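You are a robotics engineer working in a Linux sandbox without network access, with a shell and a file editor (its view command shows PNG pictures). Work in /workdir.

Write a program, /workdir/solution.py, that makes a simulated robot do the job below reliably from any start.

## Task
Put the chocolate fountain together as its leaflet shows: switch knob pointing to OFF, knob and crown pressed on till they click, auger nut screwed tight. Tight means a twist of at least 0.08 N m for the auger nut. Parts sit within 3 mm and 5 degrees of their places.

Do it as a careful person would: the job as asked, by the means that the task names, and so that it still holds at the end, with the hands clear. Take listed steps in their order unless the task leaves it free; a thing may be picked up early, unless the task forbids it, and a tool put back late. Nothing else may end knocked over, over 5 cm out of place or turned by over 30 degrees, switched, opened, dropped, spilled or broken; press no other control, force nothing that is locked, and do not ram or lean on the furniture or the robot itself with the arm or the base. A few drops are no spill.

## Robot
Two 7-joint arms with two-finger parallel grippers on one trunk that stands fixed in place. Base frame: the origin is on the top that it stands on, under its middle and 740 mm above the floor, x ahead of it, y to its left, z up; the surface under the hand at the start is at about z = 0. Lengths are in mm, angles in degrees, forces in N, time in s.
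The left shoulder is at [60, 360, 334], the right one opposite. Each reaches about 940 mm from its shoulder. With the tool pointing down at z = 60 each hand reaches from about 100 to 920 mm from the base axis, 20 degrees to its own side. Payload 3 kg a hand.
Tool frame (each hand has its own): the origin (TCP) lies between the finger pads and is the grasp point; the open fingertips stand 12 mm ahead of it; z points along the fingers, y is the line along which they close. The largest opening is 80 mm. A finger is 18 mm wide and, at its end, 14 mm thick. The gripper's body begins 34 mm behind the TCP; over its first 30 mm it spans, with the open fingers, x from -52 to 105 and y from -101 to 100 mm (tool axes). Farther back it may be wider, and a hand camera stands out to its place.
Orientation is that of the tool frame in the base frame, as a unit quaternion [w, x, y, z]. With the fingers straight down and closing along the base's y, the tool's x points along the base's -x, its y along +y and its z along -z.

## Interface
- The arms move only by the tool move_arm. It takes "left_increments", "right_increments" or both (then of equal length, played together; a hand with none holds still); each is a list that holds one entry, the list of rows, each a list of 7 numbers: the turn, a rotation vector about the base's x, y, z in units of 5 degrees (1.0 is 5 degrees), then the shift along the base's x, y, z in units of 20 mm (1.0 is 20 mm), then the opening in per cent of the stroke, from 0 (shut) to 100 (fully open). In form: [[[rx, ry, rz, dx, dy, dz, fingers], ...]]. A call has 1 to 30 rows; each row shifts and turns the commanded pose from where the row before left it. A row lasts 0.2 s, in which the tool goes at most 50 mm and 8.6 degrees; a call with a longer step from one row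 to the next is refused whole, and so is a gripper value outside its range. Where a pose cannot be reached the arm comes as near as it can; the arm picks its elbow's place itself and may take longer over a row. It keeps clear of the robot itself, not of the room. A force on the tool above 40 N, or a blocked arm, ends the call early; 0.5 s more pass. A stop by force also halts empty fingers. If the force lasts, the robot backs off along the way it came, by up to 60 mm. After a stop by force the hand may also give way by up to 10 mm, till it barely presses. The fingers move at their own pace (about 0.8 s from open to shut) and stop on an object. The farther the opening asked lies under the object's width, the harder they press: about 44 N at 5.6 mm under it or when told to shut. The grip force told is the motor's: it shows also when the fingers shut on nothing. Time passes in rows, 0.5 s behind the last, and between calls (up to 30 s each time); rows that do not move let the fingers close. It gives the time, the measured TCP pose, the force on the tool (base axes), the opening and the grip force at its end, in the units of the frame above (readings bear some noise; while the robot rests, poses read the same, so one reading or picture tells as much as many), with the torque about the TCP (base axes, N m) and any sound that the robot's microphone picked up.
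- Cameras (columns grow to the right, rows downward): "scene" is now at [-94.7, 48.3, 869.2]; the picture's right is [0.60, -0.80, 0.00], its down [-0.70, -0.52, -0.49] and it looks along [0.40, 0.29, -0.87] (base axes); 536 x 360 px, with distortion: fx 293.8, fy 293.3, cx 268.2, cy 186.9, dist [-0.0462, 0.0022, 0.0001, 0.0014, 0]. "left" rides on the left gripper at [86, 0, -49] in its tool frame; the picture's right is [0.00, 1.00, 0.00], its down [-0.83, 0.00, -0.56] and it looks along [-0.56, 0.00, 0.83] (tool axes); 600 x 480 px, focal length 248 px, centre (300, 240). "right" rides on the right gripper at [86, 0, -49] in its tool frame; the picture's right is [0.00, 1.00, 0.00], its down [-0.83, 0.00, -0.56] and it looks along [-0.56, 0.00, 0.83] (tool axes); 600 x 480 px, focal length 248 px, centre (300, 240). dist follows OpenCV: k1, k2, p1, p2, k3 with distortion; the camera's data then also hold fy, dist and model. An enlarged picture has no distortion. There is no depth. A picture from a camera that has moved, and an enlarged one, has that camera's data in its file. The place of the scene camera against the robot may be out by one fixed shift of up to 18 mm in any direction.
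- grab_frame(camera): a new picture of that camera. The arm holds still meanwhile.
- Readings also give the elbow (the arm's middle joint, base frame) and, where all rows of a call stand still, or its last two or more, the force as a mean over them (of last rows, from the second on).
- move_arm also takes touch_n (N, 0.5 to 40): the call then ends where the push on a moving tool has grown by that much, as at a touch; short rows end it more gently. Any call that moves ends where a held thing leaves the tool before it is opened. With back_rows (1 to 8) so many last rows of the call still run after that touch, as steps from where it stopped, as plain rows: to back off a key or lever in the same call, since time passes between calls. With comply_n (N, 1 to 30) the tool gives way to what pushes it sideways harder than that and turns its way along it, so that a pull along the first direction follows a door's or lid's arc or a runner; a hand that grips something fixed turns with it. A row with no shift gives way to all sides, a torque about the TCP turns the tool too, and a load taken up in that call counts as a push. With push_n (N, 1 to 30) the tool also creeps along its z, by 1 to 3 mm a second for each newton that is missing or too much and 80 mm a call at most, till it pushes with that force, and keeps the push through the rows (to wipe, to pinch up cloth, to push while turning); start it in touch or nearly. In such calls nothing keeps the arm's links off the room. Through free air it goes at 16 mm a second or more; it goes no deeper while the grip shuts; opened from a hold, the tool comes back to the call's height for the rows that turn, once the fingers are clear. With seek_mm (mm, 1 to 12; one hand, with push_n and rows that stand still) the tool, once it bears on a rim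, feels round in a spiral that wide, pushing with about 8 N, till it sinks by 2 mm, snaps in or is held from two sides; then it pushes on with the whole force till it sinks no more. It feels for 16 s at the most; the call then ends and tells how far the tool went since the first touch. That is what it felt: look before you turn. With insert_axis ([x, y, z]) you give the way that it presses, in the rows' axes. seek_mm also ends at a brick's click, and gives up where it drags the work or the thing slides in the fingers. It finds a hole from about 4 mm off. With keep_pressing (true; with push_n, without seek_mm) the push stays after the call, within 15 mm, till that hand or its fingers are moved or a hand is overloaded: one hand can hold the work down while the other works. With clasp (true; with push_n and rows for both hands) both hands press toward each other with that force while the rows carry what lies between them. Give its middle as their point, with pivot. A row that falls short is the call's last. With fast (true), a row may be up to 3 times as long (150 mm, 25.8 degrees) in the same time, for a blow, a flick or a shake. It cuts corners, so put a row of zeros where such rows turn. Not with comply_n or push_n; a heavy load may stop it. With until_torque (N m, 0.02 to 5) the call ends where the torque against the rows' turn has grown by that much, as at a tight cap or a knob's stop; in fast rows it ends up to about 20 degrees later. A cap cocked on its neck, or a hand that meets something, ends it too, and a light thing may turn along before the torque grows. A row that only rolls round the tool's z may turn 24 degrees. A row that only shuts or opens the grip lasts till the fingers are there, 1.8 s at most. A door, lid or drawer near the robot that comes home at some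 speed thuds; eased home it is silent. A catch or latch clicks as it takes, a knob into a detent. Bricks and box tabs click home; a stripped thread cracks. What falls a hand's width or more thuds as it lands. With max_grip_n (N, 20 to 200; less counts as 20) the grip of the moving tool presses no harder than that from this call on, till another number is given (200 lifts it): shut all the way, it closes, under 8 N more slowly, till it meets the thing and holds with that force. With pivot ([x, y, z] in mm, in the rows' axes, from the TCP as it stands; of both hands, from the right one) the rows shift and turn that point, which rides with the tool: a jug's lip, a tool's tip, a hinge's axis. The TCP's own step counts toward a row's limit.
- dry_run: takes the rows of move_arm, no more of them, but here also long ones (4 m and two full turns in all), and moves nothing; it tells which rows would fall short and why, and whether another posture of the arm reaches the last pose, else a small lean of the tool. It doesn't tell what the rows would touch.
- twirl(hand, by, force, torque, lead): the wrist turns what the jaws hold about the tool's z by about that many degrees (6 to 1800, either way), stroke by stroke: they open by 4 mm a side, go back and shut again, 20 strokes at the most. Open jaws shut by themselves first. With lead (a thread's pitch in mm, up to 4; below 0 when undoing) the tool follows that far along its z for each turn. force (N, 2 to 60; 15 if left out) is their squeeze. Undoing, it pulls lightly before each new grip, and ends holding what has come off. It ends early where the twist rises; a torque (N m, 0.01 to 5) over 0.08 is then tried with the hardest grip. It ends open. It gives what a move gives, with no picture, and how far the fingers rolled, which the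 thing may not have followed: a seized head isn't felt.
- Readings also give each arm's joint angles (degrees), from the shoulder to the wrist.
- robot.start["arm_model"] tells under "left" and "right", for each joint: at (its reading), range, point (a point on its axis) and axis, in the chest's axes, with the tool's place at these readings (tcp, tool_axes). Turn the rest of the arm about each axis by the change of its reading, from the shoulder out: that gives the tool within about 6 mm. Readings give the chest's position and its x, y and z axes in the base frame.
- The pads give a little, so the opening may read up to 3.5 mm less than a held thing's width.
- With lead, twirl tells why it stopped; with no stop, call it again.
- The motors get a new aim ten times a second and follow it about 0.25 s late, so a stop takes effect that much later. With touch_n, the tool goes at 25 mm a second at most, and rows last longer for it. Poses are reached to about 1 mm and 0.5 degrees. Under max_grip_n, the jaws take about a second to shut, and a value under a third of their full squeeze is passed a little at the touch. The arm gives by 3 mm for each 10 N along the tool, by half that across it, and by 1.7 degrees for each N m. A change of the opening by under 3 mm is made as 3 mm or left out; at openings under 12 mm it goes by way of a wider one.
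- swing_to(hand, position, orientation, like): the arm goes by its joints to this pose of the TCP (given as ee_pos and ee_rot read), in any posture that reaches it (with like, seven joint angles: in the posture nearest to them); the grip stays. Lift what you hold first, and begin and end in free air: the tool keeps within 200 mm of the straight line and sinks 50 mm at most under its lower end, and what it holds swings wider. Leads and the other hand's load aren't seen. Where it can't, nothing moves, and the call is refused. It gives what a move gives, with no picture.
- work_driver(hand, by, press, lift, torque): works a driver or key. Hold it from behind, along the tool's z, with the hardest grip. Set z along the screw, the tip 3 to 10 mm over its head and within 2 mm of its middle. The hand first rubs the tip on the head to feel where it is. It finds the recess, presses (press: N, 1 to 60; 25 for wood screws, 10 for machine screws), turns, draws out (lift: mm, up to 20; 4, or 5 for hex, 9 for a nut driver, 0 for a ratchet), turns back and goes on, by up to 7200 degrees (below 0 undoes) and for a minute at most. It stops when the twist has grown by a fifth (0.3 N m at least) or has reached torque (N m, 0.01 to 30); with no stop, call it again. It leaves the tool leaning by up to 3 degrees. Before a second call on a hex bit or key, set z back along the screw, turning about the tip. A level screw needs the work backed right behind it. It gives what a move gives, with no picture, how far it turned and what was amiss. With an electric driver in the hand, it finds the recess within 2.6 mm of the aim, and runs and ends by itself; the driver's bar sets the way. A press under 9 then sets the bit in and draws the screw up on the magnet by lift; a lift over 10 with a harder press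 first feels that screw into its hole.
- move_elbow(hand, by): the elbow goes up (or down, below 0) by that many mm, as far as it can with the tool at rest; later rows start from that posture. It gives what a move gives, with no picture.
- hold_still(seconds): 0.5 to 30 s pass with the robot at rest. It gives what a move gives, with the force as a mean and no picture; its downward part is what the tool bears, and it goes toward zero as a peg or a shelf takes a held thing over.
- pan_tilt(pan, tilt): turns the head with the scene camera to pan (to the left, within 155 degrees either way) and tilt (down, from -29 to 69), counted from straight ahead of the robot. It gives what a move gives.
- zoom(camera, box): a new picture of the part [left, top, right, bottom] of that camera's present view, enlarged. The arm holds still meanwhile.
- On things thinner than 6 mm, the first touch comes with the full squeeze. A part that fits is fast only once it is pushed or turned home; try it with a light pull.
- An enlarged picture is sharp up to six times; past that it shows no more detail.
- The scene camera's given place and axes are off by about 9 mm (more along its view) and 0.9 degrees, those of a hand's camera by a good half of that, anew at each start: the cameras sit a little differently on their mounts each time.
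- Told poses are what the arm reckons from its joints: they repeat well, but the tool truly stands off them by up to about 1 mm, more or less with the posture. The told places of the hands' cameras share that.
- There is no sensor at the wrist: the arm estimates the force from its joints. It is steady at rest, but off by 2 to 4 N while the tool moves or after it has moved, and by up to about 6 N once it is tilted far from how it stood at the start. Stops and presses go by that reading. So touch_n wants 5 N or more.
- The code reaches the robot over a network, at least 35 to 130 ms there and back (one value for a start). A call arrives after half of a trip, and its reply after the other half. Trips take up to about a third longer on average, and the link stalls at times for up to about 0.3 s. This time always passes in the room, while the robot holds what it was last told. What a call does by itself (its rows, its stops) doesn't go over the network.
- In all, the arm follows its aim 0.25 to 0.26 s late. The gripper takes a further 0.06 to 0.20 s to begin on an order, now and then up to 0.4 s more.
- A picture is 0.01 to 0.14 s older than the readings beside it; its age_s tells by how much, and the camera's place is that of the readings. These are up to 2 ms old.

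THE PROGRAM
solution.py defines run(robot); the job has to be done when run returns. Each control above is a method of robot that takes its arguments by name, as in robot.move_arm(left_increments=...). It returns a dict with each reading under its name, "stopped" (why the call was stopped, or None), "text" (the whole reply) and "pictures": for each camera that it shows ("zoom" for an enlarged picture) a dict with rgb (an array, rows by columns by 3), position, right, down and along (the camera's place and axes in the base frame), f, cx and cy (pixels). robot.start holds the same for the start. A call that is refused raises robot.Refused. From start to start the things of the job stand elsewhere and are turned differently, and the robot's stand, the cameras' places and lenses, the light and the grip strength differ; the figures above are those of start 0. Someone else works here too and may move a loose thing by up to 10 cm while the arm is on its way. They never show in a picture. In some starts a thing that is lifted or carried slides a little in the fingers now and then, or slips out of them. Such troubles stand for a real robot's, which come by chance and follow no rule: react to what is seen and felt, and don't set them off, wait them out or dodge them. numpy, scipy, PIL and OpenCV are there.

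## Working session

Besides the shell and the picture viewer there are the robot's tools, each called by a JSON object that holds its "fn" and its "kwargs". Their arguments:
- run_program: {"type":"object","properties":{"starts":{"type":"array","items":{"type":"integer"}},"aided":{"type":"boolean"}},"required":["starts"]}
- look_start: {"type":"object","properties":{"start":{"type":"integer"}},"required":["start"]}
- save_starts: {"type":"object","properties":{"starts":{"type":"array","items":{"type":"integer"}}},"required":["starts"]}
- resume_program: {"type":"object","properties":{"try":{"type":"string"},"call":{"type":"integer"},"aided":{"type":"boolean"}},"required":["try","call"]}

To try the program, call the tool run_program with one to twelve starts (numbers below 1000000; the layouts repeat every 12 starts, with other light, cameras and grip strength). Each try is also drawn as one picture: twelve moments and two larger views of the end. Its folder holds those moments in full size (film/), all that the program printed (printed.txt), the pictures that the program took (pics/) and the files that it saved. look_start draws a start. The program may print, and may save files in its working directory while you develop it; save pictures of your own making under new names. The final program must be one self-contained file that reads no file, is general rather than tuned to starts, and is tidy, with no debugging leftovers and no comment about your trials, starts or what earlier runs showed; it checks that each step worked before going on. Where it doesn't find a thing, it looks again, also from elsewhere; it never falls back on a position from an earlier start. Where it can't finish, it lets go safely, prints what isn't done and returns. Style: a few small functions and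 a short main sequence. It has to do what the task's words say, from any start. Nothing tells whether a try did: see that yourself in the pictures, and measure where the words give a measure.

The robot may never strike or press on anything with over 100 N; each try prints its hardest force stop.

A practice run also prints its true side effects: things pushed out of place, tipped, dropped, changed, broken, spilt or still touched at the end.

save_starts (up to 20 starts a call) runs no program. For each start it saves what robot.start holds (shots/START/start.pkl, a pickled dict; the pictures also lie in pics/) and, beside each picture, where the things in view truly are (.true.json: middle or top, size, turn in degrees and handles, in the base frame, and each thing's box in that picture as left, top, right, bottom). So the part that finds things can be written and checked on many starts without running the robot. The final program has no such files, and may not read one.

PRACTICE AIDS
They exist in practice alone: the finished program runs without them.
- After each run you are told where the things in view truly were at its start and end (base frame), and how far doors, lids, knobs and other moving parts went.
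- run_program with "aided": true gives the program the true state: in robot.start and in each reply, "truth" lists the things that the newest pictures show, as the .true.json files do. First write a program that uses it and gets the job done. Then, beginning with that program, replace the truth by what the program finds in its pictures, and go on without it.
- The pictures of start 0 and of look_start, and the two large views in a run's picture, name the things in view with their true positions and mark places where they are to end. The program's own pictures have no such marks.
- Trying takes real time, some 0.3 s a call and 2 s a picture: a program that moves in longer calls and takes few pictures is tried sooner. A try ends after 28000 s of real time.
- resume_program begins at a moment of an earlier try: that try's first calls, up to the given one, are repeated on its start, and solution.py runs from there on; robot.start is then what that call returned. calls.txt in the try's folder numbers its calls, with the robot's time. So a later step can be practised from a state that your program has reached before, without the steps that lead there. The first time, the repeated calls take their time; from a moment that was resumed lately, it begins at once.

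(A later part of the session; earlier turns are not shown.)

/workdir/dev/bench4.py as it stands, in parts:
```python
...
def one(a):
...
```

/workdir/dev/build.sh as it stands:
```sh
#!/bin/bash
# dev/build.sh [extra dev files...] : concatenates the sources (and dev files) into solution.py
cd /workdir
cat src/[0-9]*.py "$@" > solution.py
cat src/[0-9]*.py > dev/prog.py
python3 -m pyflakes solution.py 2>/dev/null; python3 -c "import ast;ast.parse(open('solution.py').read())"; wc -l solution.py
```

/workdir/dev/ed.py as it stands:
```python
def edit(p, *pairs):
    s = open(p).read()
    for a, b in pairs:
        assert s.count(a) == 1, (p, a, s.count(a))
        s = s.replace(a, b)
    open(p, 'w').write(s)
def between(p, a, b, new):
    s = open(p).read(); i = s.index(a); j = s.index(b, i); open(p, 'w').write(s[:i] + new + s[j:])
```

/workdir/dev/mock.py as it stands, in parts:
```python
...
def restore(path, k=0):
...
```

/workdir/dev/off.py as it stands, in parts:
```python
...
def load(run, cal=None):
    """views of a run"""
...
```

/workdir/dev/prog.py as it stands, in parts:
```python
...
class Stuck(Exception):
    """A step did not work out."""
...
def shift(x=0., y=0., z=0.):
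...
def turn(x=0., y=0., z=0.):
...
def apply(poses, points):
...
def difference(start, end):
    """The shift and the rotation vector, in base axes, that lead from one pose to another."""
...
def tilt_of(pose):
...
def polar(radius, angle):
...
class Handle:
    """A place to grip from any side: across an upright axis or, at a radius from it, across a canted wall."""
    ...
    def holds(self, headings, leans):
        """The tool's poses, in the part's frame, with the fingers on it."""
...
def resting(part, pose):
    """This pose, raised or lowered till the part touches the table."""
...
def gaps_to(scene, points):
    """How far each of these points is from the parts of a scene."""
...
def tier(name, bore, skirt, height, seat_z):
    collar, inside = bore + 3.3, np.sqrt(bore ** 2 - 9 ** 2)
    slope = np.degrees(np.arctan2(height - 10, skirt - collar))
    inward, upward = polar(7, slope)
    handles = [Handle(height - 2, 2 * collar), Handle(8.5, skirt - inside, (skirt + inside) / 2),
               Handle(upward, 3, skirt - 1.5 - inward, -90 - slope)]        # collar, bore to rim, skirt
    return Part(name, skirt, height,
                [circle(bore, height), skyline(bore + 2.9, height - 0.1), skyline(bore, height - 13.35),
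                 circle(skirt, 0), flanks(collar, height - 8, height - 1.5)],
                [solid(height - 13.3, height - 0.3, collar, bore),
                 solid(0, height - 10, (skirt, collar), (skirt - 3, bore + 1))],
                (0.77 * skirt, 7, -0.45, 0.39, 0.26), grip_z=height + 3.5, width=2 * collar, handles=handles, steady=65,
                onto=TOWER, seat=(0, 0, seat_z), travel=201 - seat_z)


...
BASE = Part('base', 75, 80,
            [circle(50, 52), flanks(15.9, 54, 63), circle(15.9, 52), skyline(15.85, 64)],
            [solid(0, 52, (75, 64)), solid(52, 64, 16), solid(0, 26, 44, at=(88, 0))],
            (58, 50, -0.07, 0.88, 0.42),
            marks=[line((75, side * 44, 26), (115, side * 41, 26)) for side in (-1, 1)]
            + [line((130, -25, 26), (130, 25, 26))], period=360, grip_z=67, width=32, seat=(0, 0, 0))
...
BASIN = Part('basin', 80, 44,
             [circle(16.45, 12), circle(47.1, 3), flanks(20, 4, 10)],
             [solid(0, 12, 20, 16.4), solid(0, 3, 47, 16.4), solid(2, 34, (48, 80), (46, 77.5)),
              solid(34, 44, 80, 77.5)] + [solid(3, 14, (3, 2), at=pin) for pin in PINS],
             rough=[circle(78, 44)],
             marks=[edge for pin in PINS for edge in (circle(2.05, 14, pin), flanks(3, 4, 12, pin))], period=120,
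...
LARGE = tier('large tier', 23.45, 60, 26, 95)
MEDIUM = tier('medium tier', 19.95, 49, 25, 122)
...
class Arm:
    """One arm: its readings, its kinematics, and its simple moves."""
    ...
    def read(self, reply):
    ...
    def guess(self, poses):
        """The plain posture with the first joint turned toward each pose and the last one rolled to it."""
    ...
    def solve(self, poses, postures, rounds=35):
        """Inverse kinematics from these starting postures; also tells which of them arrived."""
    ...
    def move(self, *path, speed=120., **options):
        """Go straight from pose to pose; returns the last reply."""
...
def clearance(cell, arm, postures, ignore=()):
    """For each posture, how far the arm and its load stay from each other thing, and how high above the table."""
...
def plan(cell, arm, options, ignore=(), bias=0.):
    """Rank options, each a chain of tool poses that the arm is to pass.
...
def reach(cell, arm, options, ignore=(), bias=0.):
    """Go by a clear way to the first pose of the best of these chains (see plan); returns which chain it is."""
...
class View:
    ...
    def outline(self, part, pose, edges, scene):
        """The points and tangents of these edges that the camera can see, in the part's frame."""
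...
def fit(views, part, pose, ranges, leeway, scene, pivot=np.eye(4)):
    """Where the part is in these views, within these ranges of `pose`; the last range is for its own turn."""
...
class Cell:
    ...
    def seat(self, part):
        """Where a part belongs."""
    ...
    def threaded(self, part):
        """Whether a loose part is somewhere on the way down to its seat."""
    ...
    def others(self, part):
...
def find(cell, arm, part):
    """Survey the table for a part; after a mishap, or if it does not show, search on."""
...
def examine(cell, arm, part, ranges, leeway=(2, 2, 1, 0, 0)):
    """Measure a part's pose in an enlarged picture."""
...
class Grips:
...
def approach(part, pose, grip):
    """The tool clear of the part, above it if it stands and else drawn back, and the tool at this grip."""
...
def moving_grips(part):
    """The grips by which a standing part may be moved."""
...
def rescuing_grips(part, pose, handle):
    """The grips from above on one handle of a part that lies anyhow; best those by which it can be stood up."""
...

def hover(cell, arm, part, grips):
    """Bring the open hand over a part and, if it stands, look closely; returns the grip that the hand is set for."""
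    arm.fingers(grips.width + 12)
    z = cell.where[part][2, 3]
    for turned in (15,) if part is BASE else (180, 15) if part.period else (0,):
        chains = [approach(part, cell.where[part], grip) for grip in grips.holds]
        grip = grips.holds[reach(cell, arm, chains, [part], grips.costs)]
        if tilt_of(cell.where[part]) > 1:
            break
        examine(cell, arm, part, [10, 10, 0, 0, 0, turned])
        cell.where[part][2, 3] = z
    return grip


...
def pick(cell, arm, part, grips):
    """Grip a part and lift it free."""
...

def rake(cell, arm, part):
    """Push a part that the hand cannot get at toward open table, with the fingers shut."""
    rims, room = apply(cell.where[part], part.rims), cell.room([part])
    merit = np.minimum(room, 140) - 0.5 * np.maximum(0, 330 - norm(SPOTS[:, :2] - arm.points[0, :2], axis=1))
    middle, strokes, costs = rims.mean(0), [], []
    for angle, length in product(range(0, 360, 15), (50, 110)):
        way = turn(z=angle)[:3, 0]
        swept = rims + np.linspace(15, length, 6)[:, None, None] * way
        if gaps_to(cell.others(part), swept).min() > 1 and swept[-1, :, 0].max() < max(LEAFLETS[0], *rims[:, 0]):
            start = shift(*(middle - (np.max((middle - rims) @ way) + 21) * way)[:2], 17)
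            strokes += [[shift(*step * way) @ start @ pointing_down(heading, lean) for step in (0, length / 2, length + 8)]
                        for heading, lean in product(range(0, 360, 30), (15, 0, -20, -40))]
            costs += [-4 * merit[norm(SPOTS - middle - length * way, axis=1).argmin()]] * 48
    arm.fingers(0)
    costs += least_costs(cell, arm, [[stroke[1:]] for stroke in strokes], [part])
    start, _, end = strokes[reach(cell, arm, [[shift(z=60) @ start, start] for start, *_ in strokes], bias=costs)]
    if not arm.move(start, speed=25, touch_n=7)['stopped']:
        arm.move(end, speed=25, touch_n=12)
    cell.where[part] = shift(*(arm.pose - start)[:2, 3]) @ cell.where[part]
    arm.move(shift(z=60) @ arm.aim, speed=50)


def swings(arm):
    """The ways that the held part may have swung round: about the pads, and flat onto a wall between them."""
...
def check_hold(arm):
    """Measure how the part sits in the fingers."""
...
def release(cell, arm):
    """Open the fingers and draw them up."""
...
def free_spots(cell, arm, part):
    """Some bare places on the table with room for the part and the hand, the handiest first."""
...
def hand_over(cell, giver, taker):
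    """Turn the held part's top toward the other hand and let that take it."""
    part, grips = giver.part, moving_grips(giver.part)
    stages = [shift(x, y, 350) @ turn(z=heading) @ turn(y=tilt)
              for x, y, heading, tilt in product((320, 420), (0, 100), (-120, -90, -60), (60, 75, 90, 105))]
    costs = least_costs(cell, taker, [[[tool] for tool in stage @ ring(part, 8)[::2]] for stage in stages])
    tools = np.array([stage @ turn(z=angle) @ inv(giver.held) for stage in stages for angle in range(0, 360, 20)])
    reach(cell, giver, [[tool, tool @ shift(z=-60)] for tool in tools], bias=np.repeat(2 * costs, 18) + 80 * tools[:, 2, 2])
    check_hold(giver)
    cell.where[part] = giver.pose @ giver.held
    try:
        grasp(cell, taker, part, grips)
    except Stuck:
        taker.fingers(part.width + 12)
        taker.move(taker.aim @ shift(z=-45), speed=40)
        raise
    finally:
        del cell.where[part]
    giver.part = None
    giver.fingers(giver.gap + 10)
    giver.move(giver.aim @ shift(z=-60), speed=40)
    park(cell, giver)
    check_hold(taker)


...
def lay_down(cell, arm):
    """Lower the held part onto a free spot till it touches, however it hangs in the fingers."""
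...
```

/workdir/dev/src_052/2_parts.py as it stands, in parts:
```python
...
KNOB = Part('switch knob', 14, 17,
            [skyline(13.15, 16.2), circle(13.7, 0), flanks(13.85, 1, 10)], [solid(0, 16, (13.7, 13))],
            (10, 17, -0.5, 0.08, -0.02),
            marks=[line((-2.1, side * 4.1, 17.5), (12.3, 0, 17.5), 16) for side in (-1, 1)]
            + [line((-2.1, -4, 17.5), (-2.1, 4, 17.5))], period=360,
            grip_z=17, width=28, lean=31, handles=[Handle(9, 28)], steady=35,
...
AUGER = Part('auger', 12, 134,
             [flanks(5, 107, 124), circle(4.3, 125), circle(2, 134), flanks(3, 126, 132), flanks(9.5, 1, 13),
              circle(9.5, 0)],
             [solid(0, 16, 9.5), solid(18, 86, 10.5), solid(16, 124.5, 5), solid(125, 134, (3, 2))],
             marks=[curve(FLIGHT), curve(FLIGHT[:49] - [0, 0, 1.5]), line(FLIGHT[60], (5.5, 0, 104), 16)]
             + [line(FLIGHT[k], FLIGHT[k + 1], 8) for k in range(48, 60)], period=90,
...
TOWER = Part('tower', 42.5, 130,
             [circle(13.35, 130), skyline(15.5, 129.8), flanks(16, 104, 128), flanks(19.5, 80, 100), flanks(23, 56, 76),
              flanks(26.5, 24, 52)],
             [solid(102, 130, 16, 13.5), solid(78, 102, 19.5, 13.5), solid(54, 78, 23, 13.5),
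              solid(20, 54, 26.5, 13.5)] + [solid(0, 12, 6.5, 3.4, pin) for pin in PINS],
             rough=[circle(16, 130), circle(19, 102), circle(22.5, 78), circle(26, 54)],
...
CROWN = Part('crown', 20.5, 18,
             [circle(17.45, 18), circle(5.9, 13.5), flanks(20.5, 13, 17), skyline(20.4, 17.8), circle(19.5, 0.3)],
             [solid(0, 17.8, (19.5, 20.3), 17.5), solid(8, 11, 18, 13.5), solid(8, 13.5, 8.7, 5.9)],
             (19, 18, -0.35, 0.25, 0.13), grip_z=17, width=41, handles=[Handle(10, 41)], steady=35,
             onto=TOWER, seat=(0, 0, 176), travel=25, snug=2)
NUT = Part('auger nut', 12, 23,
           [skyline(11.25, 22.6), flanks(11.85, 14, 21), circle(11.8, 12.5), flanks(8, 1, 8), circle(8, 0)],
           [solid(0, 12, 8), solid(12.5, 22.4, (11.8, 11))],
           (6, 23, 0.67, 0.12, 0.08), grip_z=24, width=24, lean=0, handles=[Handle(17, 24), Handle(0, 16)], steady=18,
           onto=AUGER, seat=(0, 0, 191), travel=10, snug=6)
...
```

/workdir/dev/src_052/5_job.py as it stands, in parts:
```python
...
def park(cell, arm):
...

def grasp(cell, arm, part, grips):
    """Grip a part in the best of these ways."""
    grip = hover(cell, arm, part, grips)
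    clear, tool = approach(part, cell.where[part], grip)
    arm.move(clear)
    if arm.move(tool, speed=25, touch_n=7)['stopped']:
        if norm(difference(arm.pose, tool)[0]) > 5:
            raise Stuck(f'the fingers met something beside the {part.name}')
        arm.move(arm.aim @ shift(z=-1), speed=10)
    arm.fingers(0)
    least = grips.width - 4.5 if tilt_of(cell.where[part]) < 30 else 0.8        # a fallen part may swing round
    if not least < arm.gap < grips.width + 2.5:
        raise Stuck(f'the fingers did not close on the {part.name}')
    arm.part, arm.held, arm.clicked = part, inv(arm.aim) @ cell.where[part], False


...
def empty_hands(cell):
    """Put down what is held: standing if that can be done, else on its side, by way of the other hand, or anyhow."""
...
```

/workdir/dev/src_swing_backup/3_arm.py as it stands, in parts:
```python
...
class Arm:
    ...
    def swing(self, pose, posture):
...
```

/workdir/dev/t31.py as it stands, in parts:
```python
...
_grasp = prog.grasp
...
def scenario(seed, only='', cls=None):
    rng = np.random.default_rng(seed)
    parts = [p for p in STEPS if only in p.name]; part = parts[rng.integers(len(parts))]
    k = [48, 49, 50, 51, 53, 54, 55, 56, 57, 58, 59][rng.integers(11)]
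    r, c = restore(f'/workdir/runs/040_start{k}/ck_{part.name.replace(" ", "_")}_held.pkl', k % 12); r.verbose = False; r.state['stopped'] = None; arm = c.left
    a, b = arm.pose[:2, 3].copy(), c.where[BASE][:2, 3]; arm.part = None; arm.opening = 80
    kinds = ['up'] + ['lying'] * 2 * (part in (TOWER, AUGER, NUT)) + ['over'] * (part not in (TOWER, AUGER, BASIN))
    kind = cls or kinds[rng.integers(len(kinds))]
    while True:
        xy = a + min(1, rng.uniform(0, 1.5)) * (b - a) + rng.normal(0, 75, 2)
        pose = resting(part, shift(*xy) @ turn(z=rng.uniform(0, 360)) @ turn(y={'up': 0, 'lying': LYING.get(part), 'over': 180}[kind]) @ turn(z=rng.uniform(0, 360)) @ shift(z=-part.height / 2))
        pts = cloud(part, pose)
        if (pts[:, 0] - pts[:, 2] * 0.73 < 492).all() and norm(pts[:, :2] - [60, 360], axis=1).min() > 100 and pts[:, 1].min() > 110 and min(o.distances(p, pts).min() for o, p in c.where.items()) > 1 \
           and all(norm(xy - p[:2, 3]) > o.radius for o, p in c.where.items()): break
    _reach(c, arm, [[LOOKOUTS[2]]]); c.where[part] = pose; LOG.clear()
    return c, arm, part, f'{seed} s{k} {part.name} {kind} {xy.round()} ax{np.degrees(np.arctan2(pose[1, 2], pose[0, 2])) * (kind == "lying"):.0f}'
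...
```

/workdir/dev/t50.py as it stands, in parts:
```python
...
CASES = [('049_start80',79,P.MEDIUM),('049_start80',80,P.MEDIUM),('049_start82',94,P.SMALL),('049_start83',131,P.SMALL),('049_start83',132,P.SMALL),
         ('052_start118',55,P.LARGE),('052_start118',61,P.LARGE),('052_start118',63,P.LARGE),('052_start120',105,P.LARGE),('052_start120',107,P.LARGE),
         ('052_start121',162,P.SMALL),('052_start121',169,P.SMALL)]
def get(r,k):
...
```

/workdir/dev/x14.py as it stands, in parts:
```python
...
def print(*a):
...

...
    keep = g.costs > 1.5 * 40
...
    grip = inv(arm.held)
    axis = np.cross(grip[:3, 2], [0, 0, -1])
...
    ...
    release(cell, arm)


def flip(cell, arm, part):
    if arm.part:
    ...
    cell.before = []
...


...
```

```bash
cd /workdir; PYTHONPATH=dev python3 - <<'E'
from ed import *
between('dev/x14.py','def flip(','    arm.fingers(80)\n    overlook','''def turn_over(cell, arm, part):
    g, home = moving_grips(part), cell.where[part][:3, 3] * [1, 1, 0]
    keep = g.costs > 1.5 * 40
    pick(cell, arm, part, Grips(g.holds[keep], -3 * g.costs[keep], g.width))
    grip = inv(arm.held)
    axis = np.cross(grip[:3, 2], [0, 0, -1])
    spots = [home, *free_spots(cell, arm, part)[:5]]
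    ways = list(product(range(len(spots)), range(0, 360, 30), (4, 20, 40), (105, 118)))
    poses = [shift(*spots[k]) @ shift(z=z) @ turn(z=a) @ resting(part, turn(*t * axis / norm(axis))) for k, a, z, t in ways]
    chains = [[shift(z=40) @ pose @ grip, *approach(part, pose, grip)[::-1]] for pose in poses]
    i = reach(cell, arm, chains, bias=np.array(ways) @ [1, 0, 2, -2])
    arm.move(chains[i][1], speed=25, touch_n=8)
    release(cell, arm)


def flip(cell, arm, part):
    if arm.part:
        lay_down(cell, arm)
    cell.before = []
    find(cell, arm, part)
    turn_over(cell, arm, part)
''')
E
cd dev; cat > t51.py <<'E'
from mock import *
from prog import *
import prog
prog.examine = lambda *a, **k: None
def fingers(s, o, **k):
    s.gap = s.opening - 13 if o == 0 else o; s.opening = o
Arm.fingers = fingers
src=open('x14.py').read(); exec(src[src.index('def turn_over'):src.index('def flip')])
for k in (112,104,105,106,107,108):
  for part in (LARGE,MEDIUM):
    r,c=restore(f'/workdir/runs/051_start{k}/ck_switch_knob_done.pkl',k%12); r.verbose=False; r.state['stopped']=None
    try: turn_over(c,c.left,part); print(k,k%12,part.name,'ok',c.where[part][:3,3],tilt_of(c.where[part]))
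    except Stuck as e: print(k,k%12,part.name,e,c.left.part is not None)
E
export OMP_NUM_THREADS=1 OPENBLAS_NUM_THREADS=1; time python3 t51.py
```

```text
112 4 large tier ok [100.  814.   77.7] 104.9996238876724
112 4 medium tier ok [ 88.  794.   67.4] 104.99962388767237
104 8 large tier ok [ 92. 866.  78.] 105.00501741108822
104 8 medium tier ok [ 76.  826.   86.3] 105.00501741108822
105 9 large tier ok [104. 902.  78.] 104.9932432322724
105 9 medium tier ok [ 92.  882.   86.3] 104.99324323227242
106 10 large tier ok [108.  870.   77.6] 105.00001615195427
106 10 medium tier ok [ 96.  762.   86.3] 105.00001615195428
107 11 large tier ok [108.  858.   76.7] 105.0062219363095
107 11 medium tier ok [ 96.  830.   86.3] 105.00622193630952
108 0 large tier ok [104.  874.   77.6] 105.00147757539945
108 0 medium tier ok [ 92.  778.   86.3] 105.00147757539942
real	0m19.062s
user	0m18.128s
sys	0m0.785s
```

```bash
cd /workdir; dev/build.sh dev/dbg.py dev/x14.py
```

```text
1765 solution.py
```

{"fn": "run_program", "kwargs": {"starts": [125], "aided": true}}

```text
start 125: the program ran to its end; ended at 516 s after 238 calls; force stops 0; side effects: none; picture: runs/056_start125/film.png
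truly, at the start (base frame, mm): fountain base middle [355.0, 470.0, 40.0], turned -87.0 degrees; steel basin middle [385.0, 690.0, 22.0], turned -65.0 degrees; auger middle [192.0, 628.0, 79.0], turned -78.0 degrees; tower middle [314.0, 837.0, 65.0], turned -58.0 degrees; large tier middle [400.0, 310.0, 13.0], turned -90.0 degrees; medium tier middle [258.0, 304.0, 13.0], turned -85.0 degrees; small tier middle [310.0, 195.0, 12.0], turned -90.0 degrees; switch knob middle [133.0, 256.0, 9.0], turned -13.0 degrees; crown middle [391.0, 209.0, 9.0], turned -82.0 degrees; auger nut middle [190.0, 501.0, 12.0], turned -107.0 degrees; pump leaflet middle [589.0, 140.0, 133.0], turned -90.0 degrees; prize wheel leaflet middle [675.0, -187.0, 133.0], turned 0.0 degrees; drying stand middle [192.0, 628.0, 12.0], turned -98.0 degrees; thumb nut middle [309.0, -76.0, 123.0], turned -90.0 degrees; thumb nut middle [265.0, 1.0, 123.0], turned -90.0 degrees; gable middle [953.0, 90.0, 66.0], turned 180.0 degrees
truly, at the end (base frame, mm): fountain base middle [355.0, 470.0, 40.0], turned -87.0 degrees; steel basin middle [385.0, 690.0, 22.0], turned -65.0 degrees; auger middle [192.0, 628.0, 79.0], turned -78.0 degrees; tower middle [314.0, 837.0, 65.0], turned -58.0 degrees; large tier middle [233.0, 753.0, 13.0], turned 149.0 degrees; medium tier middle [87.0, 828.0, 13.0], turned 124.0 degrees; small tier middle [310.0, 195.0, 12.0], turned -90.0 degrees; switch knob middle [133.0, 256.0, 9.0], turned -13.0 degrees; crown middle [391.0, 209.0, 9.0], turned -82.0 degrees; drying stand middle [192.0, 628.0, 12.0], turned -98.0 degrees; thumb nut middle [309.0, -76.0, 123.0], turned -90.0 degrees; folded yellow t-shirt middle [141.0, 1153.0, 30.0], turned -179.0 degrees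; thumb nut middle [221.0, -76.0, 123.0], turned -90.0 degrees; clamp ring middle [265.0, -39.0, 116.0], turned -90.0 degrees; pump housing middle [265.0, -67.0, 97.0], turned -90.0 degrees; lock cap middle [265.0, -50.0, 94.0], turned -90.0 degrees
.0, 91.7] F=[1.8, -0.6, 3.3] gap=4.5 {}
TRUE large tier [233.0, 753.0, 13.0] [0.0, 26.0] yaw 149.0 tilt 180
TRUE medium tier [258.0, 304.0, 13.0] [0.0, 25.0] yaw -85.0 tilt 0
   survey: {'base': [383, 472], 'medium tier': [260, 306]} missing []
[151] t=305.1 move_arm stopped=stopped in row 4 (left hand): the held thing left the tool z=[308.6, 344.8, 112.4] F=[-0.3, -0.3, 2.4] gap=16.0 {}
Trouble: the medium tier slipped out of the fingers.
TRUE medium tier [279.0, 314.0, 13.0] [0.0, 25.0] yaw -82.0 tilt 0
   survey: {'base': [383, 472], 'medium tier': [280, 315]} missing []
TRUE medium tier [87.0, 825.0, 13.0] [0.0, 25.0] yaw 123.0 tilt 180
--- inside out medium tier
   t=366.4 k=43 gap 0.0 grip 19.2 tcp [ 87.5 825.8  16. ] part [87.0, 825.0, 13.0] tilt 180
   t=372.2 k=44 gap 11.4 grip 0.1 tcp [ 87.4 825.4  15.5] part [87.0, 825.0, 13.0] tilt 180
   t=375.0 k=45 gap 11.5 grip 0.0 tcp [ 87.5 825.1  95.8] part [87.0, 825.0, 93.0] tilt 180
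   t=380.7 k=46 gap 11.8 grip 0.0 tcp [ 87.5 825.3  95.7] part [87.0, 825.0, 93.0] tilt 180
   t=401.5 k=47 gap 12.6 grip 0.0 tcp [ 87.5 825.3  95.7] part [87.0, 825.0, 93.0] tilt 180
TRUE medium tier [88.0, 826.0, 13.0] [0.0, 25.0] yaw 123.0 tilt 180
--- bore to rim medium tier 0
   closed 28.6 lean 0.2562725322104882
[207] t=418.3 move_arm stopped=stopped in row 6 (left hand): the held thing left the tool z=[121.5, 825.5, 96.4] F=[-0.4, -2.1, 0.1] gap=0.0 {}
   t=418.3 k=49 gap 0.0 grip 19.1 tcp [121.5 825.5  96.4] part [90.0, 827.0, 13.0] tilt 180
   t=422.1 k=50 gap 0.0 grip 19.6 tcp [121.5 825.6  96.4] part [90.0, 827.0, 13.0] tilt 180
   t=432.9 k=51 gap 0.0 grip 19.3 tcp [121.5 825.6  96.4] part [90.0, 827.0, 13.0] tilt 180
   t=453.6 k=52 gap 0.0 grip 19.5 tcp [121.5 825.6  96.4] part [90.0, 827.0, 13.0] tilt 180
TRUE medium tier [90.0, 827.0, 13.0] [0.0, 25.0] yaw 121.0 tilt 180
--- bore to rim medium tier 1
   closed 28.6 lean 37.641946592936534
   t=472.7 k=54 gap 5.0 grip 24.8 tcp [ 56.4 829.6 148.8] part [66.0, 829.0, 115.0] tilt 113
   t=476.5 k=55 gap 5.0 grip 25.2 tcp [ 56.5 829.7 148.7] part [66.0, 829.0, 115.0] tilt 113
   t=487.3 k=56 gap 5.0 grip 25.2 tcp [ 56.5 829.7 148.7] part [66.0, 829.0, 115.0] tilt 112
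   t=508.1 k=57 gap 4.8 grip 24.4 tcp [ 56.5 829.7 148.7] part [66.0, 829.0, 115.0] tilt 112
[234] t=512.6 move_arm stopped=stopped in row 16 (left hand): TOUCH z=[91.5, 829.4, 73.7] F=[0.5, -3.6, 1.5] gap=4.8 {}
TRUE medium tier [87.0, 828.0, 13.0] [0.0, 25.0] yaw 124.0 tilt 180
t 516.3 calls 238
```

```bash
cd /workdir; grep -v "plan-q\|fit#\|=== " runs/056_start125/log.txt | head -36 | cut -c1-170
```

```text
TRUE base [355.0, 470.0, 40.0] [0.0, 80.0] yaw -87.0 tilt 0
   survey: {'base': [384, 470]} missing []
TRUE large tier [400.0, 310.0, 13.0] [0.0, 26.0] yaw -90.0 tilt 0
   survey: {'base': [383, 472], 'large tier': [401, 311]} missing []
[46] t=71.0 move_arm stopped=stopped in row 5 (left hand): the held thing left the tool z=[418.1, 427.2, 162.3] F=[-0.1, -1.5, 2.8] gap=11.0 {}
Trouble: the large tier slipped out of the fingers.
TRUE large tier [399.0, 333.0, 13.0] [0.0, 26.0] yaw -96.0 tilt 0
   survey: {'base': [383, 472], 'large tier': [401, 334]} missing []
TRUE large tier [174.0, 755.0, 13.0] [0.0, 26.0] yaw 126.0 tilt 180
--- inside out large tier
   t=124.2 k=17 gap 0.0 grip 19.8 tcp [175.2 755.5  14.3] part [174.0, 755.0, 13.0] tilt 180
   t=130.0 k=18 gap 18.6 grip 0.0 tcp [175.1 755.4  14. ] part [175.0, 755.0, 13.0] tilt 180
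   t=132.8 k=19 gap 18.6 grip 0.1 tcp [175.2 755.2  93.6] part [175.0, 755.0, 92.0] tilt 180
   t=138.7 k=20 gap 18.7 grip 0.0 tcp [175.1 755.2  93.7] part [175.0, 755.0, 92.0] tilt 180
   t=159.4 k=21 gap 18.9 grip 0.1 tcp [175.1 755.2  93.8] part [175.0, 755.0, 92.0] tilt 180
TRUE large tier [175.0, 755.0, 14.0] [1.0, 28.0] yaw 126.0 tilt 180
--- bore to rim large tier 0
   closed 35.5 lean 0.11459335433562501
   t=177.4 k=23 gap 35.5 grip 24.7 tcp [141.9 778.5 151.7] part [174.0, 755.0, 143.0] tilt 180
   t=181.1 k=24 gap 35.5 grip 25.1 tcp [141.9 778.6 151.6] part [174.0, 755.0, 143.0] tilt 180
   t=191.9 k=25 gap 35.5 grip 24.3 tcp [141.9 778.6 151.6] part [174.0, 755.0, 143.0] tilt 179
   t=212.7 k=26 gap 35.5 grip 24.5 tcp [141.9 778.6 151.6] part [174.0, 755.0, 143.0] tilt 179
TRUE large tier [224.0, 756.0, 13.0] [0.0, 26.0] yaw 132.0 tilt 180
--- bore to rim large tier 1
   closed 35.8 lean 37.45226033052913
   t=233.9 k=28 gap 4.5 grip 24.9 tcp [189.7 733.2 149.8] part [209.0, 747.0, 98.0] tilt 125
   t=237.7 k=29 gap 4.5 grip 25.3 tcp [189.7 733.3 149.6] part [209.0, 747.0, 98.0] tilt 125
   t=248.5 k=30 gap 4.5 grip 24.8 tcp [189.7 733.3 149.7] part [209.0, 747.0, 98.0] tilt 125
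   t=269.2 k=31 gap 4.5 grip 25.7 tcp [189.7 733.3 149.6] part [209.0, 747.0, 98.0] tilt 125
[127] t=273.1 move_arm stopped=stopped in row 13 (left hand): TOUCH z=[217.0, 734.0, 91.7] F=[1.8, -0.6, 3.3] gap=4.5 {}
TRUE large tier [233.0, 753.0, 13.0] [0.0, 26.0] yaw 149.0 tilt 180
TRUE medium tier [258.0, 304.0, 13.0] [0.0, 25.0] yaw -85.0 tilt 0
   survey: {'base': [383, 472], 'medium tier': [260, 306]} missing []
[151] t=305.1 move_arm stopped=stopped in row 4 (left hand): the held thing left the tool z=[308.6, 344.8, 112.4] F=[-0.3, -0.3, 2.4] gap=16.0 {}
Trouble: the medium tier slipped out of the fingers.
TRUE medium tier [279.0, 314.0, 13.0] [0.0, 25.0] yaw -82.0 tilt 0
```

```bash
cd /workdir; PYTHONPATH=dev python3 - <<'E'
from ed import *
edit('src/2_parts.py',("""    slope = np.degrees(np.arctan2(height - 10, skirt - collar))
    inward, upward = polar(7, slope)
    handles = [Handle(height - 2, 2 * collar), Handle(8.5, skirt - inside, (skirt + inside) / 2),
               Handle(upward, 3, skirt - 1.5 - inward, -90 - slope)]        # collar, bore to rim, skirt
""","""    handles = [Handle(height - 2, 2 * collar), Handle(8.5, skirt - inside, (skirt + inside) / 2),
               Handle(4.5, 4, skirt - 7.5, -125)]        # the collar, from the bore to the rim, and the skirt's wall
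"""))
between('src/5_job.py','def hover(','def rake(','''def hover(cell, arm, part, grips, lift=None):
    """Bring the open hand over a part and, if it stands, look closely; returns the grip that the hand is set for."""
    arm.fingers(grips.width + 12)
    z = cell.where[part][2, 3]
    for turned in (15,) if part is BASE else (180, 15) if part.period else (0,):
        chains = [approach(part, cell.where[part], grip) for grip in grips.holds]
        if lift is not None:
            chains = [[clear, tool, lift @ tool] for clear, tool in chains]
        grip = grips.holds[reach(cell, arm, chains, [part], grips.costs)]
        if tilt_of(cell.where[part]) > 1:
            break
        examine(cell, arm, part, [10, 10, 0, 0, 0, turned])
        cell.where[part][2, 3] = z
    return grip


def grasp(cell, arm, part, grips, lift=None):
    """Grip a part in the best of these ways that leave room for the lift; failing that, draw the hand back."""
    grip = hover(cell, arm, part, grips, lift)
    clear, tool = approach(part, cell.where[part], grip)
    arm.move(clear)
    if arm.move(tool, speed=25, touch_n=7)['stopped']:
        arm.move(arm.aim @ shift(z=-1), speed=10)
    if norm(difference(arm.pose, tool)[0]) < 6:
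        arm.fingers(0)
    if not 0.8 < arm.gap < grips.width + 7:
        arm.fingers(grips.width + 12)
        arm.move(clear, speed=40)
        raise Stuck(f'the fingers did not get hold of the {part.name}')
    arm.part, arm.held, arm.clicked = part, inv(arm.aim) @ cell.where[part], False


def way_out(cell, part):
    """The shift that lifts a part free: straight up if that way is clear, and so high that a fallen one can swing."""
    pose = cell.where[part]
    if cell.threaded(part):
        return shift(z=part.seat[2] + part.travel + 20 - pose[2, 3])
    rise = part.height - part.grip_z + 37 + 1.5 * part.radius * (tilt_of(pose) > 30)
    if BASIN in cell.mounted and norm((pose - cell.where[BASIN])[:2, 3]) < BASIN.radius + part.radius:
        rise = max(rise, BASIN.seat[2] + BASIN.height + 15 + (resting(part, pose) - pose)[2, 3])
    ways = [(*polar(slant * rise, angle), rise) for slant in (0, 0.3, 0.6) for angle in range(0, 360, 45)]
    swept = apply(pose, part.rims) + np.linspace(np.multiply(ways, 0.1), ways, 12)[:, :, None]
    return shift(*ways[gaps_to(cell.others(part), swept).min(2).clip(0, 4).sum(0).argmax()])


def pick(cell, arm, part, grips):
    """Grip a part and lift it free."""
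    lift = way_out(cell, part)
    grasp(cell, arm, part, grips, lift)
    del cell.where[part]
    arm.move(*[lift @ arm.aim] * 2, speed=max(40, lift[2, 3] / 2))


def pick_anyhow(cell, arm, part):
    """Pick a part up by the first of its handles that the hand can get at, if there is one."""
    pose = cell.where[part]
    choices = [moving_grips(part)] * int(tilt_of(pose) < 30)
    for grips in choices + [rescuing_grips(part, pose, handle) for handle in part.handles]:
        with suppress(OutOfReach):
            pick(cell, arm, part, grips)
            break
    if arm.part and tilt_of(pose) > 30:
        with suppress(Stuck):
            check_hold(arm)


''')
edit('src/5_job.py',("""    try:
        grasp(cell, taker, part, grips)
    except Stuck:
        taker.fingers(part.width + 12)
        taker.move(taker.aim @ shift(z=-45), speed=40)
        raise
    finally:
""","""    try:
        grasp(cell, taker, part, grips)
    finally:
"""))
E
dev/build.sh dev/dbg.py dev/x7.py; cd dev; cat > t52.py <<'E'
# check_hold's swing search on rim-pinched tiers
from t50 import *
from prog import *
res=pickle.load(open('pinch.pkl','rb'))
import itertools
for ranges,slope in (([8,5,10,10,14,10],35),([8,5,10,18,14,10],35),([8,5,10,18,14,10],40),([9,3,10,15,14,6],40)):
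  out=[];t0=time.time()
  for r,k,part in CASES[:10]:
    v,m=get(r,k)
    if v.gap>10: continue
    part.handles[2].cant=-90-slope
    arm=types.SimpleNamespace(part=part,gap=v.gap,held=None)
    def measured(held, ranges): return fit([v], part, v.tool @ held, ranges, [2, 1, 2, 1, 3], {}, inv(held))
    pose,share=max((measured(held, ranges) for held in swings(arm)), key=lambda found: found[1] * min(40, len(v.outline(part, found[0], part.edges, {})[0])))
    h=inv(v.tool)@pose
    out.append('%.2f/%.0fmm/%.0f'%(share,norm((h-res[r,k])[:3,3]),np.degrees(np.arccos(min(1,h[:3,2]@res[r,k][:3,2])))))
  print(ranges,slope,*out,'%.0fs'%(time.time()-t0),flush=True)
E
export OMP_NUM_THREADS=1 OPENBLAS_NUM_THREADS=1; python3 t52.py
```

```text
1695 solution.py
[8, 5, 10, 10, 14, 10] 35 0.90/7mm/1 0.93/2mm/1 0.96/0mm/0 0.97/0mm/0 0.99/0mm/0 0.77/0mm/0 0.69/2mm/2 0.58/13mm/5 11s
[8, 5, 10, 18, 14, 10] 35 0.91/7mm/1 0.93/1mm/1 0.96/0mm/0 0.99/1mm/0 0.99/0mm/0 0.77/0mm/0 0.82/7mm/0 0.79/2mm/2 9s
[8, 5, 10, 18, 14, 10] 40 0.91/7mm/1 0.96/0mm/0 0.94/0mm/0 0.90/2mm/1 0.99/0mm/0 0.76/0mm/0 0.86/0mm/0 0.78/3mm/2 8s
[9, 3, 10, 15, 14, 6] 40 0.91/7mm/1 0.79/10mm/2 0.94/0mm/0 0.93/10mm/0 0.99/0mm/0 0.77/0mm/0 0.87/0mm/0 0.90/0mm/0 12s
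```

```bash
cd /workdir; PYTHONPATH=dev python3 - <<'E'
from ed import *
edit('src/2_parts.py',("Handle(4.5, 4, skirt - 7.5, -125)","Handle(4.5, 4, skirt - 7.5, -130)"))
edit('src/5_job.py',("[8, 5, 10, 10, 14, 10]","[8, 5, 10, 18, 14, 10]"))
edit('dev/t31.py',("def grasp(cell, arm, part, grips):\n    _grasp(cell, arm, part, grips);","def grasp(cell, arm, part, grips, lift=None):\n    _grasp(cell, arm, part, grips, lift);"),
 ("['lying'] * 2 * (part in (TOWER, AUGER, NUT))","['lying'] * 2 * (part in (TOWER, AUGER, NUT)) + ['lying'] * (part in (KNOB, CROWN))"))
E
dev/build.sh dev/dbg.py dev/x7.py; cd dev; cat > t53.py <<'E'
# which fallback helps where the left hand cannot pick a fallen part
from t31 import *
for seed in range(int(sys.argv[1]), int(sys.argv[1]) + int(sys.argv[2])):
    c, arm, part, tag = scenario(seed); t0 = time.time()
    pick_anyhow(c, arm, part)
    if arm.part: print('left', tag, flush=True); continue
    park(c, arm); pick_anyhow(c, c.right, part); right = bool(c.right.part)
    if right:
        try: empty_hands(c); right = 'down t%.0f' % tilt_of(c.where[part])
        except Stuck as e: right = 'picked but ' + str(e)
    c, arm, part, tag = scenario(seed); raked = 'no'
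    try:
        for n in range(3):
            rake(c, arm, part); pick_anyhow(c, arm, part)
            if arm.part: raked = f'yes{n + 1}'; break
    except Stuck as e: pass
    print('FAIL', tag, 'right:', right, 'rake:', raked, f'{time.time() - t0:.0f}s', flush=True)
E
export OMP_NUM_THREADS=1 OPENBLAS_NUM_THREADS=1; (timeout 560 python3 t53.py 0 120 > /tmp/a.txt 2>&1 &) ; timeout 560 python3 t53.py 1000 120 > /tmp/b.txt 2>&1; sleep 2; cat /tmp/a.txt /tmp/b.txt | grep -c ^left;  cat /tmp/a.txt /tmp/b.txt | grep -v ^left
```

```text
1695 solution.py
8
Traceback (most recent call last):
  File "/workdir/dev/t53.py", line 5, in <module>
    pick_anyhow(c, arm, part)
    ~~~~~~~~~~~^^^^^^^^^^^^^^
  File "/workdir/dev/prog.py", line 1093, in pick_anyhow
    pick(cell, arm, part, grips)
    ~~~~^^^^^^^^^^^^^^^^^^^^^^^^
  File "/workdir/dev/prog.py", line 1081, in pick
    lift = way_out(cell, part)
  File "/workdir/dev/prog.py", line 1069, in way_out
    if cell.threaded(part):
       ~~~~~~~~~~~~~^^^^^^
  File "/workdir/dev/prog.py", line 810, in threaded
    return part.onto is not None and norm((self.where[part] - self.seat(part))[:2, 3]) < 15
                                                              ~~~~~~~~~^^^^^^
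  File "/workdir/dev/prog.py", line 806, in seat
    return upright(self.where[part.onto], part.seat[2])
                   ~~~~~~~~~~^^^^^^^^^^^
KeyError: Part(name='drive', radius=3, height=16, edges=[<function curve.<locals>.<lambda> at 0x7f5f07ee2e80>, <function curve.<locals>.<lambda> at 0x7f5f07ee2f20>, <function curve.<locals>.<lambda> at 0x7f5f07ee2fc0>, <function curve.<locals>.<lambda> at 0x7f5f07ee3060>, <function curve.<locals>.<lambda> at 0x7f5f07ee3100>, <function curve.<locals>.<lambda> at 0x7f5f07ee31a0>, <function curve.<locals>.<lambda> at 0x7f5f07ee3240>, <function curve.<locals>.<lambda> at 0x7f5f07ee32e0>], solids=[[0, 0, 0, 14, np.float64(2.9), np.float64(2.9), np.float64(0.0), np.float64(0.0)]], skin=(), rough=(), marks=(), period=0, grip_z=0, width=0, lean=19, handles=(), steady=0, onto=None, seat=(0, 0, 64), travel=0, snug=0)
```

```bash
cd /workdir; PYTHONPATH=dev python3 - <<'E'
from ed import *
edit('dev/t31.py',("k = [48, 49, 50, 51, 53, 54, 55, 56, 57, 58, 59][rng.integers(11)]","k = 104 + rng.integers(12)"),("runs/040_start","runs/051_start"))
E
cd dev; export OMP_NUM_THREADS=1 OPENBLAS_NUM_THREADS=1; (timeout 560 python3 t53.py 0 120 > /tmp/a.txt 2>&1 &) ; timeout 560 python3 t53.py 1000 120 > /tmp/b.txt 2>&1; sleep 2; cat /tmp/a.txt /tmp/b.txt | grep -c ^left;  cat /tmp/a.txt /tmp/b.txt | grep -v ^left | cut -c1-200
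```

```text
210
FAIL 7 s111 auger nut lying [243. 378.] ax78 right: False rake: no 4s
FAIL 15 s112 auger nut lying [266. 618.] ax53 right: False rake: yes1 2s
FAIL 26 s109 crown lying [219. 489.] ax87 right: False rake: no 2s
FAIL 29 s104 auger nut lying [185. 520.] ax67 right: False rake: no 4s
FAIL 45 s110 auger nut lying [293. 534.] ax-134 right: False rake: yes1 3s
FAIL 47 s112 switch knob lying [147. 462.] ax115 right: False rake: no 2s
FAIL 52 s111 auger nut lying [341. 559.] ax-11 right: False rake: no 2s
FAIL 57 s112 switch knob over [477. 487.] ax0 right: False rake: no 1s
FAIL 85 s104 small tier over [271. 410.] ax-0 right: down t135 rake: no 12s
FAIL 92 s111 large tier over [291. 365.] ax-0 right: down t135 rake: no 4s
FAIL 93 s115 auger nut lying [340. 622.] ax20 right: False rake: yes1 3s
FAIL 94 s106 switch knob over [343. 394.] ax0 right: down t135 rake: no 5s
FAIL 1003 s106 auger lying [281. 417.] ax-11 right: False rake: no 3s
FAIL 1017 s115 auger nut lying [443. 541.] ax150 right: False rake: no 1s
FAIL 1042 s108 small tier up [446. 383.] ax0 right: down t0 rake: no 5s
FAIL 1046 s105 switch knob lying [276. 685.] ax114 right: False rake: yes1 2s
FAIL 1049 s107 auger nut over [310. 543.] ax-0 right: False rake: no 2s
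FAIL 1054 s104 auger lying [310. 624.] ax4 right: False rake: no 5s
FAIL 1058 s104 auger nut lying [273. 604.] ax-31 right: False rake: yes1 3s
FAIL 1062 s111 crown over [222. 523.] ax0 right: False rake: no 3s
FAIL 1079 s115 switch knob lying [448. 549.] ax-95 right: False rake: no 2s
FAIL 1090 s112 auger lying [361. 387.] ax-4 right: False rake: no 1s
FAIL 1093 s112 crown up [317. 396.] ax0 right: down t0 rake: no 5s
FAIL 1095 s109 switch knob lying [189. 642.] ax133 right: False rake: no 3s
FAIL 1104 s104 auger nut up [461. 566.] ax0 right: False rake: no 2s
FAIL 1119 s112 crown up [471. 525.] ax0 right: False rake: no 2s
```

```bash
cd /workdir/dev; cat > t54.py <<'E'
from t31 import *
NAMES=['leaf','neigh','table','trunk']+[f'ped{i}' for i in range(6)]
for seed in map(int, sys.argv[1:]):
    c, arm, part, tag = scenario(seed); pose=c.where[part]; lift=way_out(c,part)
    print(tag,'base',c.where[BASE][:2,3],'lift',lift[:3,3], 'gap to others %.0f'%gaps_to(c.others(part),apply(pose,part.rims)).min())
    names=NAMES+[p.name for p in c.where if p is not part]+['own','other']
    for g in [moving_grips(part)]*int(tilt_of(pose)<30)+[rescuing_grips(part,pose,h) for h in part.handles]:
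        arm.opening=g.width+12
        if not len(g.holds): print('   no holds'); continue
        tools=pose@g.holds
        q,ok=arm.solve(tools,arm.guess(tools),25); ok&=(np.abs(q[:,[2,4]])<[30,70]).all(1)
        gaps=clearance(c,arm,q,[part])[0]; m=np.where(ok,gaps.min(1),-99); b=np.argsort(-m)[:3]
        print('   w',g.width,'holds',len(tools),'ik',ok.sum(),'clear',(m>2).sum(),[(round(float(m[i]),1),names[gaps[i].argmin()],round(180-tilt_of(tools[i]))) for i in b],
              'with approach',len(plan(c,arm,[approach(part,pose,h) for h in g.holds],[part])))
E
export OMP_NUM_THREADS=1 OPENBLAS_NUM_THREADS=1; python3 t54.py 7 15 26 29 45 47 52 93 1003 1046 1049 1054 1058 1062 1095 1104 | cut -c1-200
```

```text
7 s111 auger nut lying [243. 378.] ax78 base [385.1 474.3] lift [ 0.  0. 54.] gap to others 60
   w 24 holds 52 ik 12 clear 0 [(-27.6, 'basin', 62), (-27.8, 'basin', 33), (-27.8, 'basin', 32)] with approach 0
   w 16 holds 40 ik 10 clear 0 [(-21.8, 'basin', 40), (-21.8, 'basin', 40), (-22.6, 'basin', 55)] with approach 0
15 s112 auger nut lying [266. 618.] ax53 base [377.1 475.3] lift [16.2  0.  54. ] gap to others 2
   w 24 holds 52 ik 30 clear 0 [(-1.1, 'basin', 19), (-1.1, 'basin', 19), (-7.3, 'drying stand', 48)] with approach 0
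   w 16 holds 40 ik 24 clear 0 [(-7.3, 'drying stand', 48), (-7.3, 'drying stand', 40), (-7.5, 'drying stand', 55)] with approach 0
26 s109 crown lying [219. 489.] ax87 base [372.6 478.2] lift [-14.6  14.6  68.8] gap to others 3
   w 41 holds 114 ik 39 clear 0 [(-4.4, 'switch knob', 55), (-4.4, 'switch knob', 48), (-4.4, 'switch knob', 62)] with approach 0
29 s104 auger nut lying [185. 520.] ax67 base [352.7 515.5] lift [ 0.  0. 54.] gap to others 22
   w 24 holds 52 ik 14 clear 0 [(-18.9, 'base', 62), (-20.3, 'basin', 55), (-20.8, 'table', 70)] with approach 0
   w 16 holds 40 ik 14 clear 0 [(-20.9, 'basin', 55), (-21.7, 'base', 62), (-21.7, 'base', 70)] with approach 0
45 s110 auger nut lying [293. 534.] ax-134 base [383.6 466.3] lift [ 0.  0. 54.] gap to others 10
   w 24 holds 52 ik 24 clear 0 [(-23.5, 'basin', 20), (-23.5, 'basin', 20), (-24.3, 'tower', 13)] with approach 0
   w 16 holds 40 ik 22 clear 0 [(-23.0, 'base', 65), (-23.0, 'base', 57), (-23.7, 'large tier', 2)] with approach 0
47 s112 switch knob lying [147. 462.] ax115 base [377.  475.5] lift [ 0.  0. 58.] gap to others 81
   w 28 holds 42 ik 8 clear 0 [(-12.0, 'ped0', 60), (-14.8, 'ped0', 52), (-17.2, 'table', 67)] with approach 0
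52 s111 auger nut lying [341. 559.] ax-11 base [385.1 474.3] lift [ 0.  0. 54.] gap to others 6
   w 24 holds 52 ik 19 clear 0 [(-19.6, 'basin', 18), (-19.6, 'basin', 18), (-22.8, 'basin', 17)] with approach 0
   w 16 holds 40 ik 13 clear 0 [(-24.4, 'basin', 3), (-24.4, 'basin', 3), (-24.8, 'basin', 5)] with approach 0
93 s115 auger nut lying [340. 622.] ax20 base [365.6 490. ] lift [ 0.  0. 54.] gap to others 48
   w 24 holds 52 ik 33 clear 0 [(-1.7, 'base', 55), (-5.1, 'base', 48), (-9.4, 'basin', 40)] with approach 0
   w 16 holds 40 ik 26 clear 0 [(-11.9, 'base', 62), (-14.0, 'base', 55), (-15.8, 'base', 48)] with approach 0
1003 s106 auger lying [281. 417.] ax-11 base [382.9 477.9] lift [-14.4 -14.4  68. ] gap to others 3
   w 10 holds 27 ik 20 clear 0 [(-20.6, 'basin', 0), (-21.6, 'basin', 0), (-23.2, 'basin', 8)] with approach 0
   w 24 holds 32 ik 12 clear 0 [(-23.2, 'basin', 38), (-23.2, 'basin', 37), (-24.1, 'basin', 30)] with approach 0
   w 19 holds 28 ik 2 clear 0 [(-5.4, 'basin', 30), (-15.0, 'basin', 37), (-99.0, 'ped0', 68)] with approach 0
1046 s105 switch knob lying [276. 685.] ax114 base [379.5 479.3] lift [ 0.  0. 58.] gap to others 19
   w 28 holds 42 ik 24 clear 0 [(-5.3, 'basin', 30), (-6.9, 'basin', 22), (-8.4, 'basin', 15)] with approach 0
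1049 s107 auger nut over [310. 543.] ax-0 base [382.6 480.1] lift [ 0.  0. 54.] gap to others 9
   w 24 holds 100 ik 75 clear 0 [(-14.7, 'basin', 8), (-15.1, 'auger', 0), (-15.4, 'large tier', 15)] with approach 0
   w 16 holds 380 ik 197 clear 0 [(1.8, 'base', 45), (1.8, 'base', 52), (1.5, 'table', 60)] with approach 0
1054 s104 auger lying [310. 624.] ax4 base [352.7 515.5] lift [ 0.  0. 68.] gap to others 27
   w 10 holds 31 ik 25 clear 0 [(-11.4, 'basin', 18), (-21.2, 'basin', 7), (-21.2, 'basin', 7)] with approach 0
   w 24 holds 32 ik 20 clear 0 [(-22.4, 'basin', 22), (-23.0, 'basin', 7), (-23.0, 'basin', 7)] with approach 0
   w 19 holds 28 ik 10 clear 0 [(1.4, 'basin', 7), (1.4, 'basin', 7), (-9.6, 'basin', 0)] with approach 0
1058 s104 auger nut lying [273. 604.] ax-31 base [352.7 515.5] lift [ 0.  0. 54.] gap to others 23
   w 24 holds 52 ik 21 clear 0 [(-9.3, 'basin', 18), (-11.2, 'tower', 5), (-11.4, 'basin', 3)] with approach 0
   w 16 holds 40 ik 14 clear 0 [(-2.9, 'basin', 5), (-11.8, 'basin', 3), (-12.0, 'basin', 5)] with approach 0
1062 s111 crown over [222. 523.] ax0 base [385.1 474.3] lift [ 0.   0.  68.8] gap to others 5
   w 41 holds 380 ik 130 clear 3 [(8.3, 'switch knob', 15), (8.1, 'base', 15), (5.5, 'base', 23)] with approach 0
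1095 s109 switch knob lying [189. 642.] ax133 base [372.7 478. ] lift [ 0.  0. 58.] gap to others 15
   w 28 holds 42 ik 22 clear 0 [(-18.7, 'auger', 15), (-18.7, 'auger', 15), (-20.8, 'auger', 0)] with approach 0
1104 s104 auger nut up [461. 566.] ax0 base [352.7 515.5] lift [ 0.  0. 36.] gap to others 33
   w 24 holds 276 ik 184 clear 0 [(-4.8, 'basin', 19), (-7.5, 'large tier', 19), (-9.9, 'large tier', 8)] with approach 0
   w 24 holds 380 ik 238 clear 0 [(-8.2, 'leaf', 22), (-9.2, 'tower', 8), (-9.3, 'tower', 8)] with approach 0
   no holds
```

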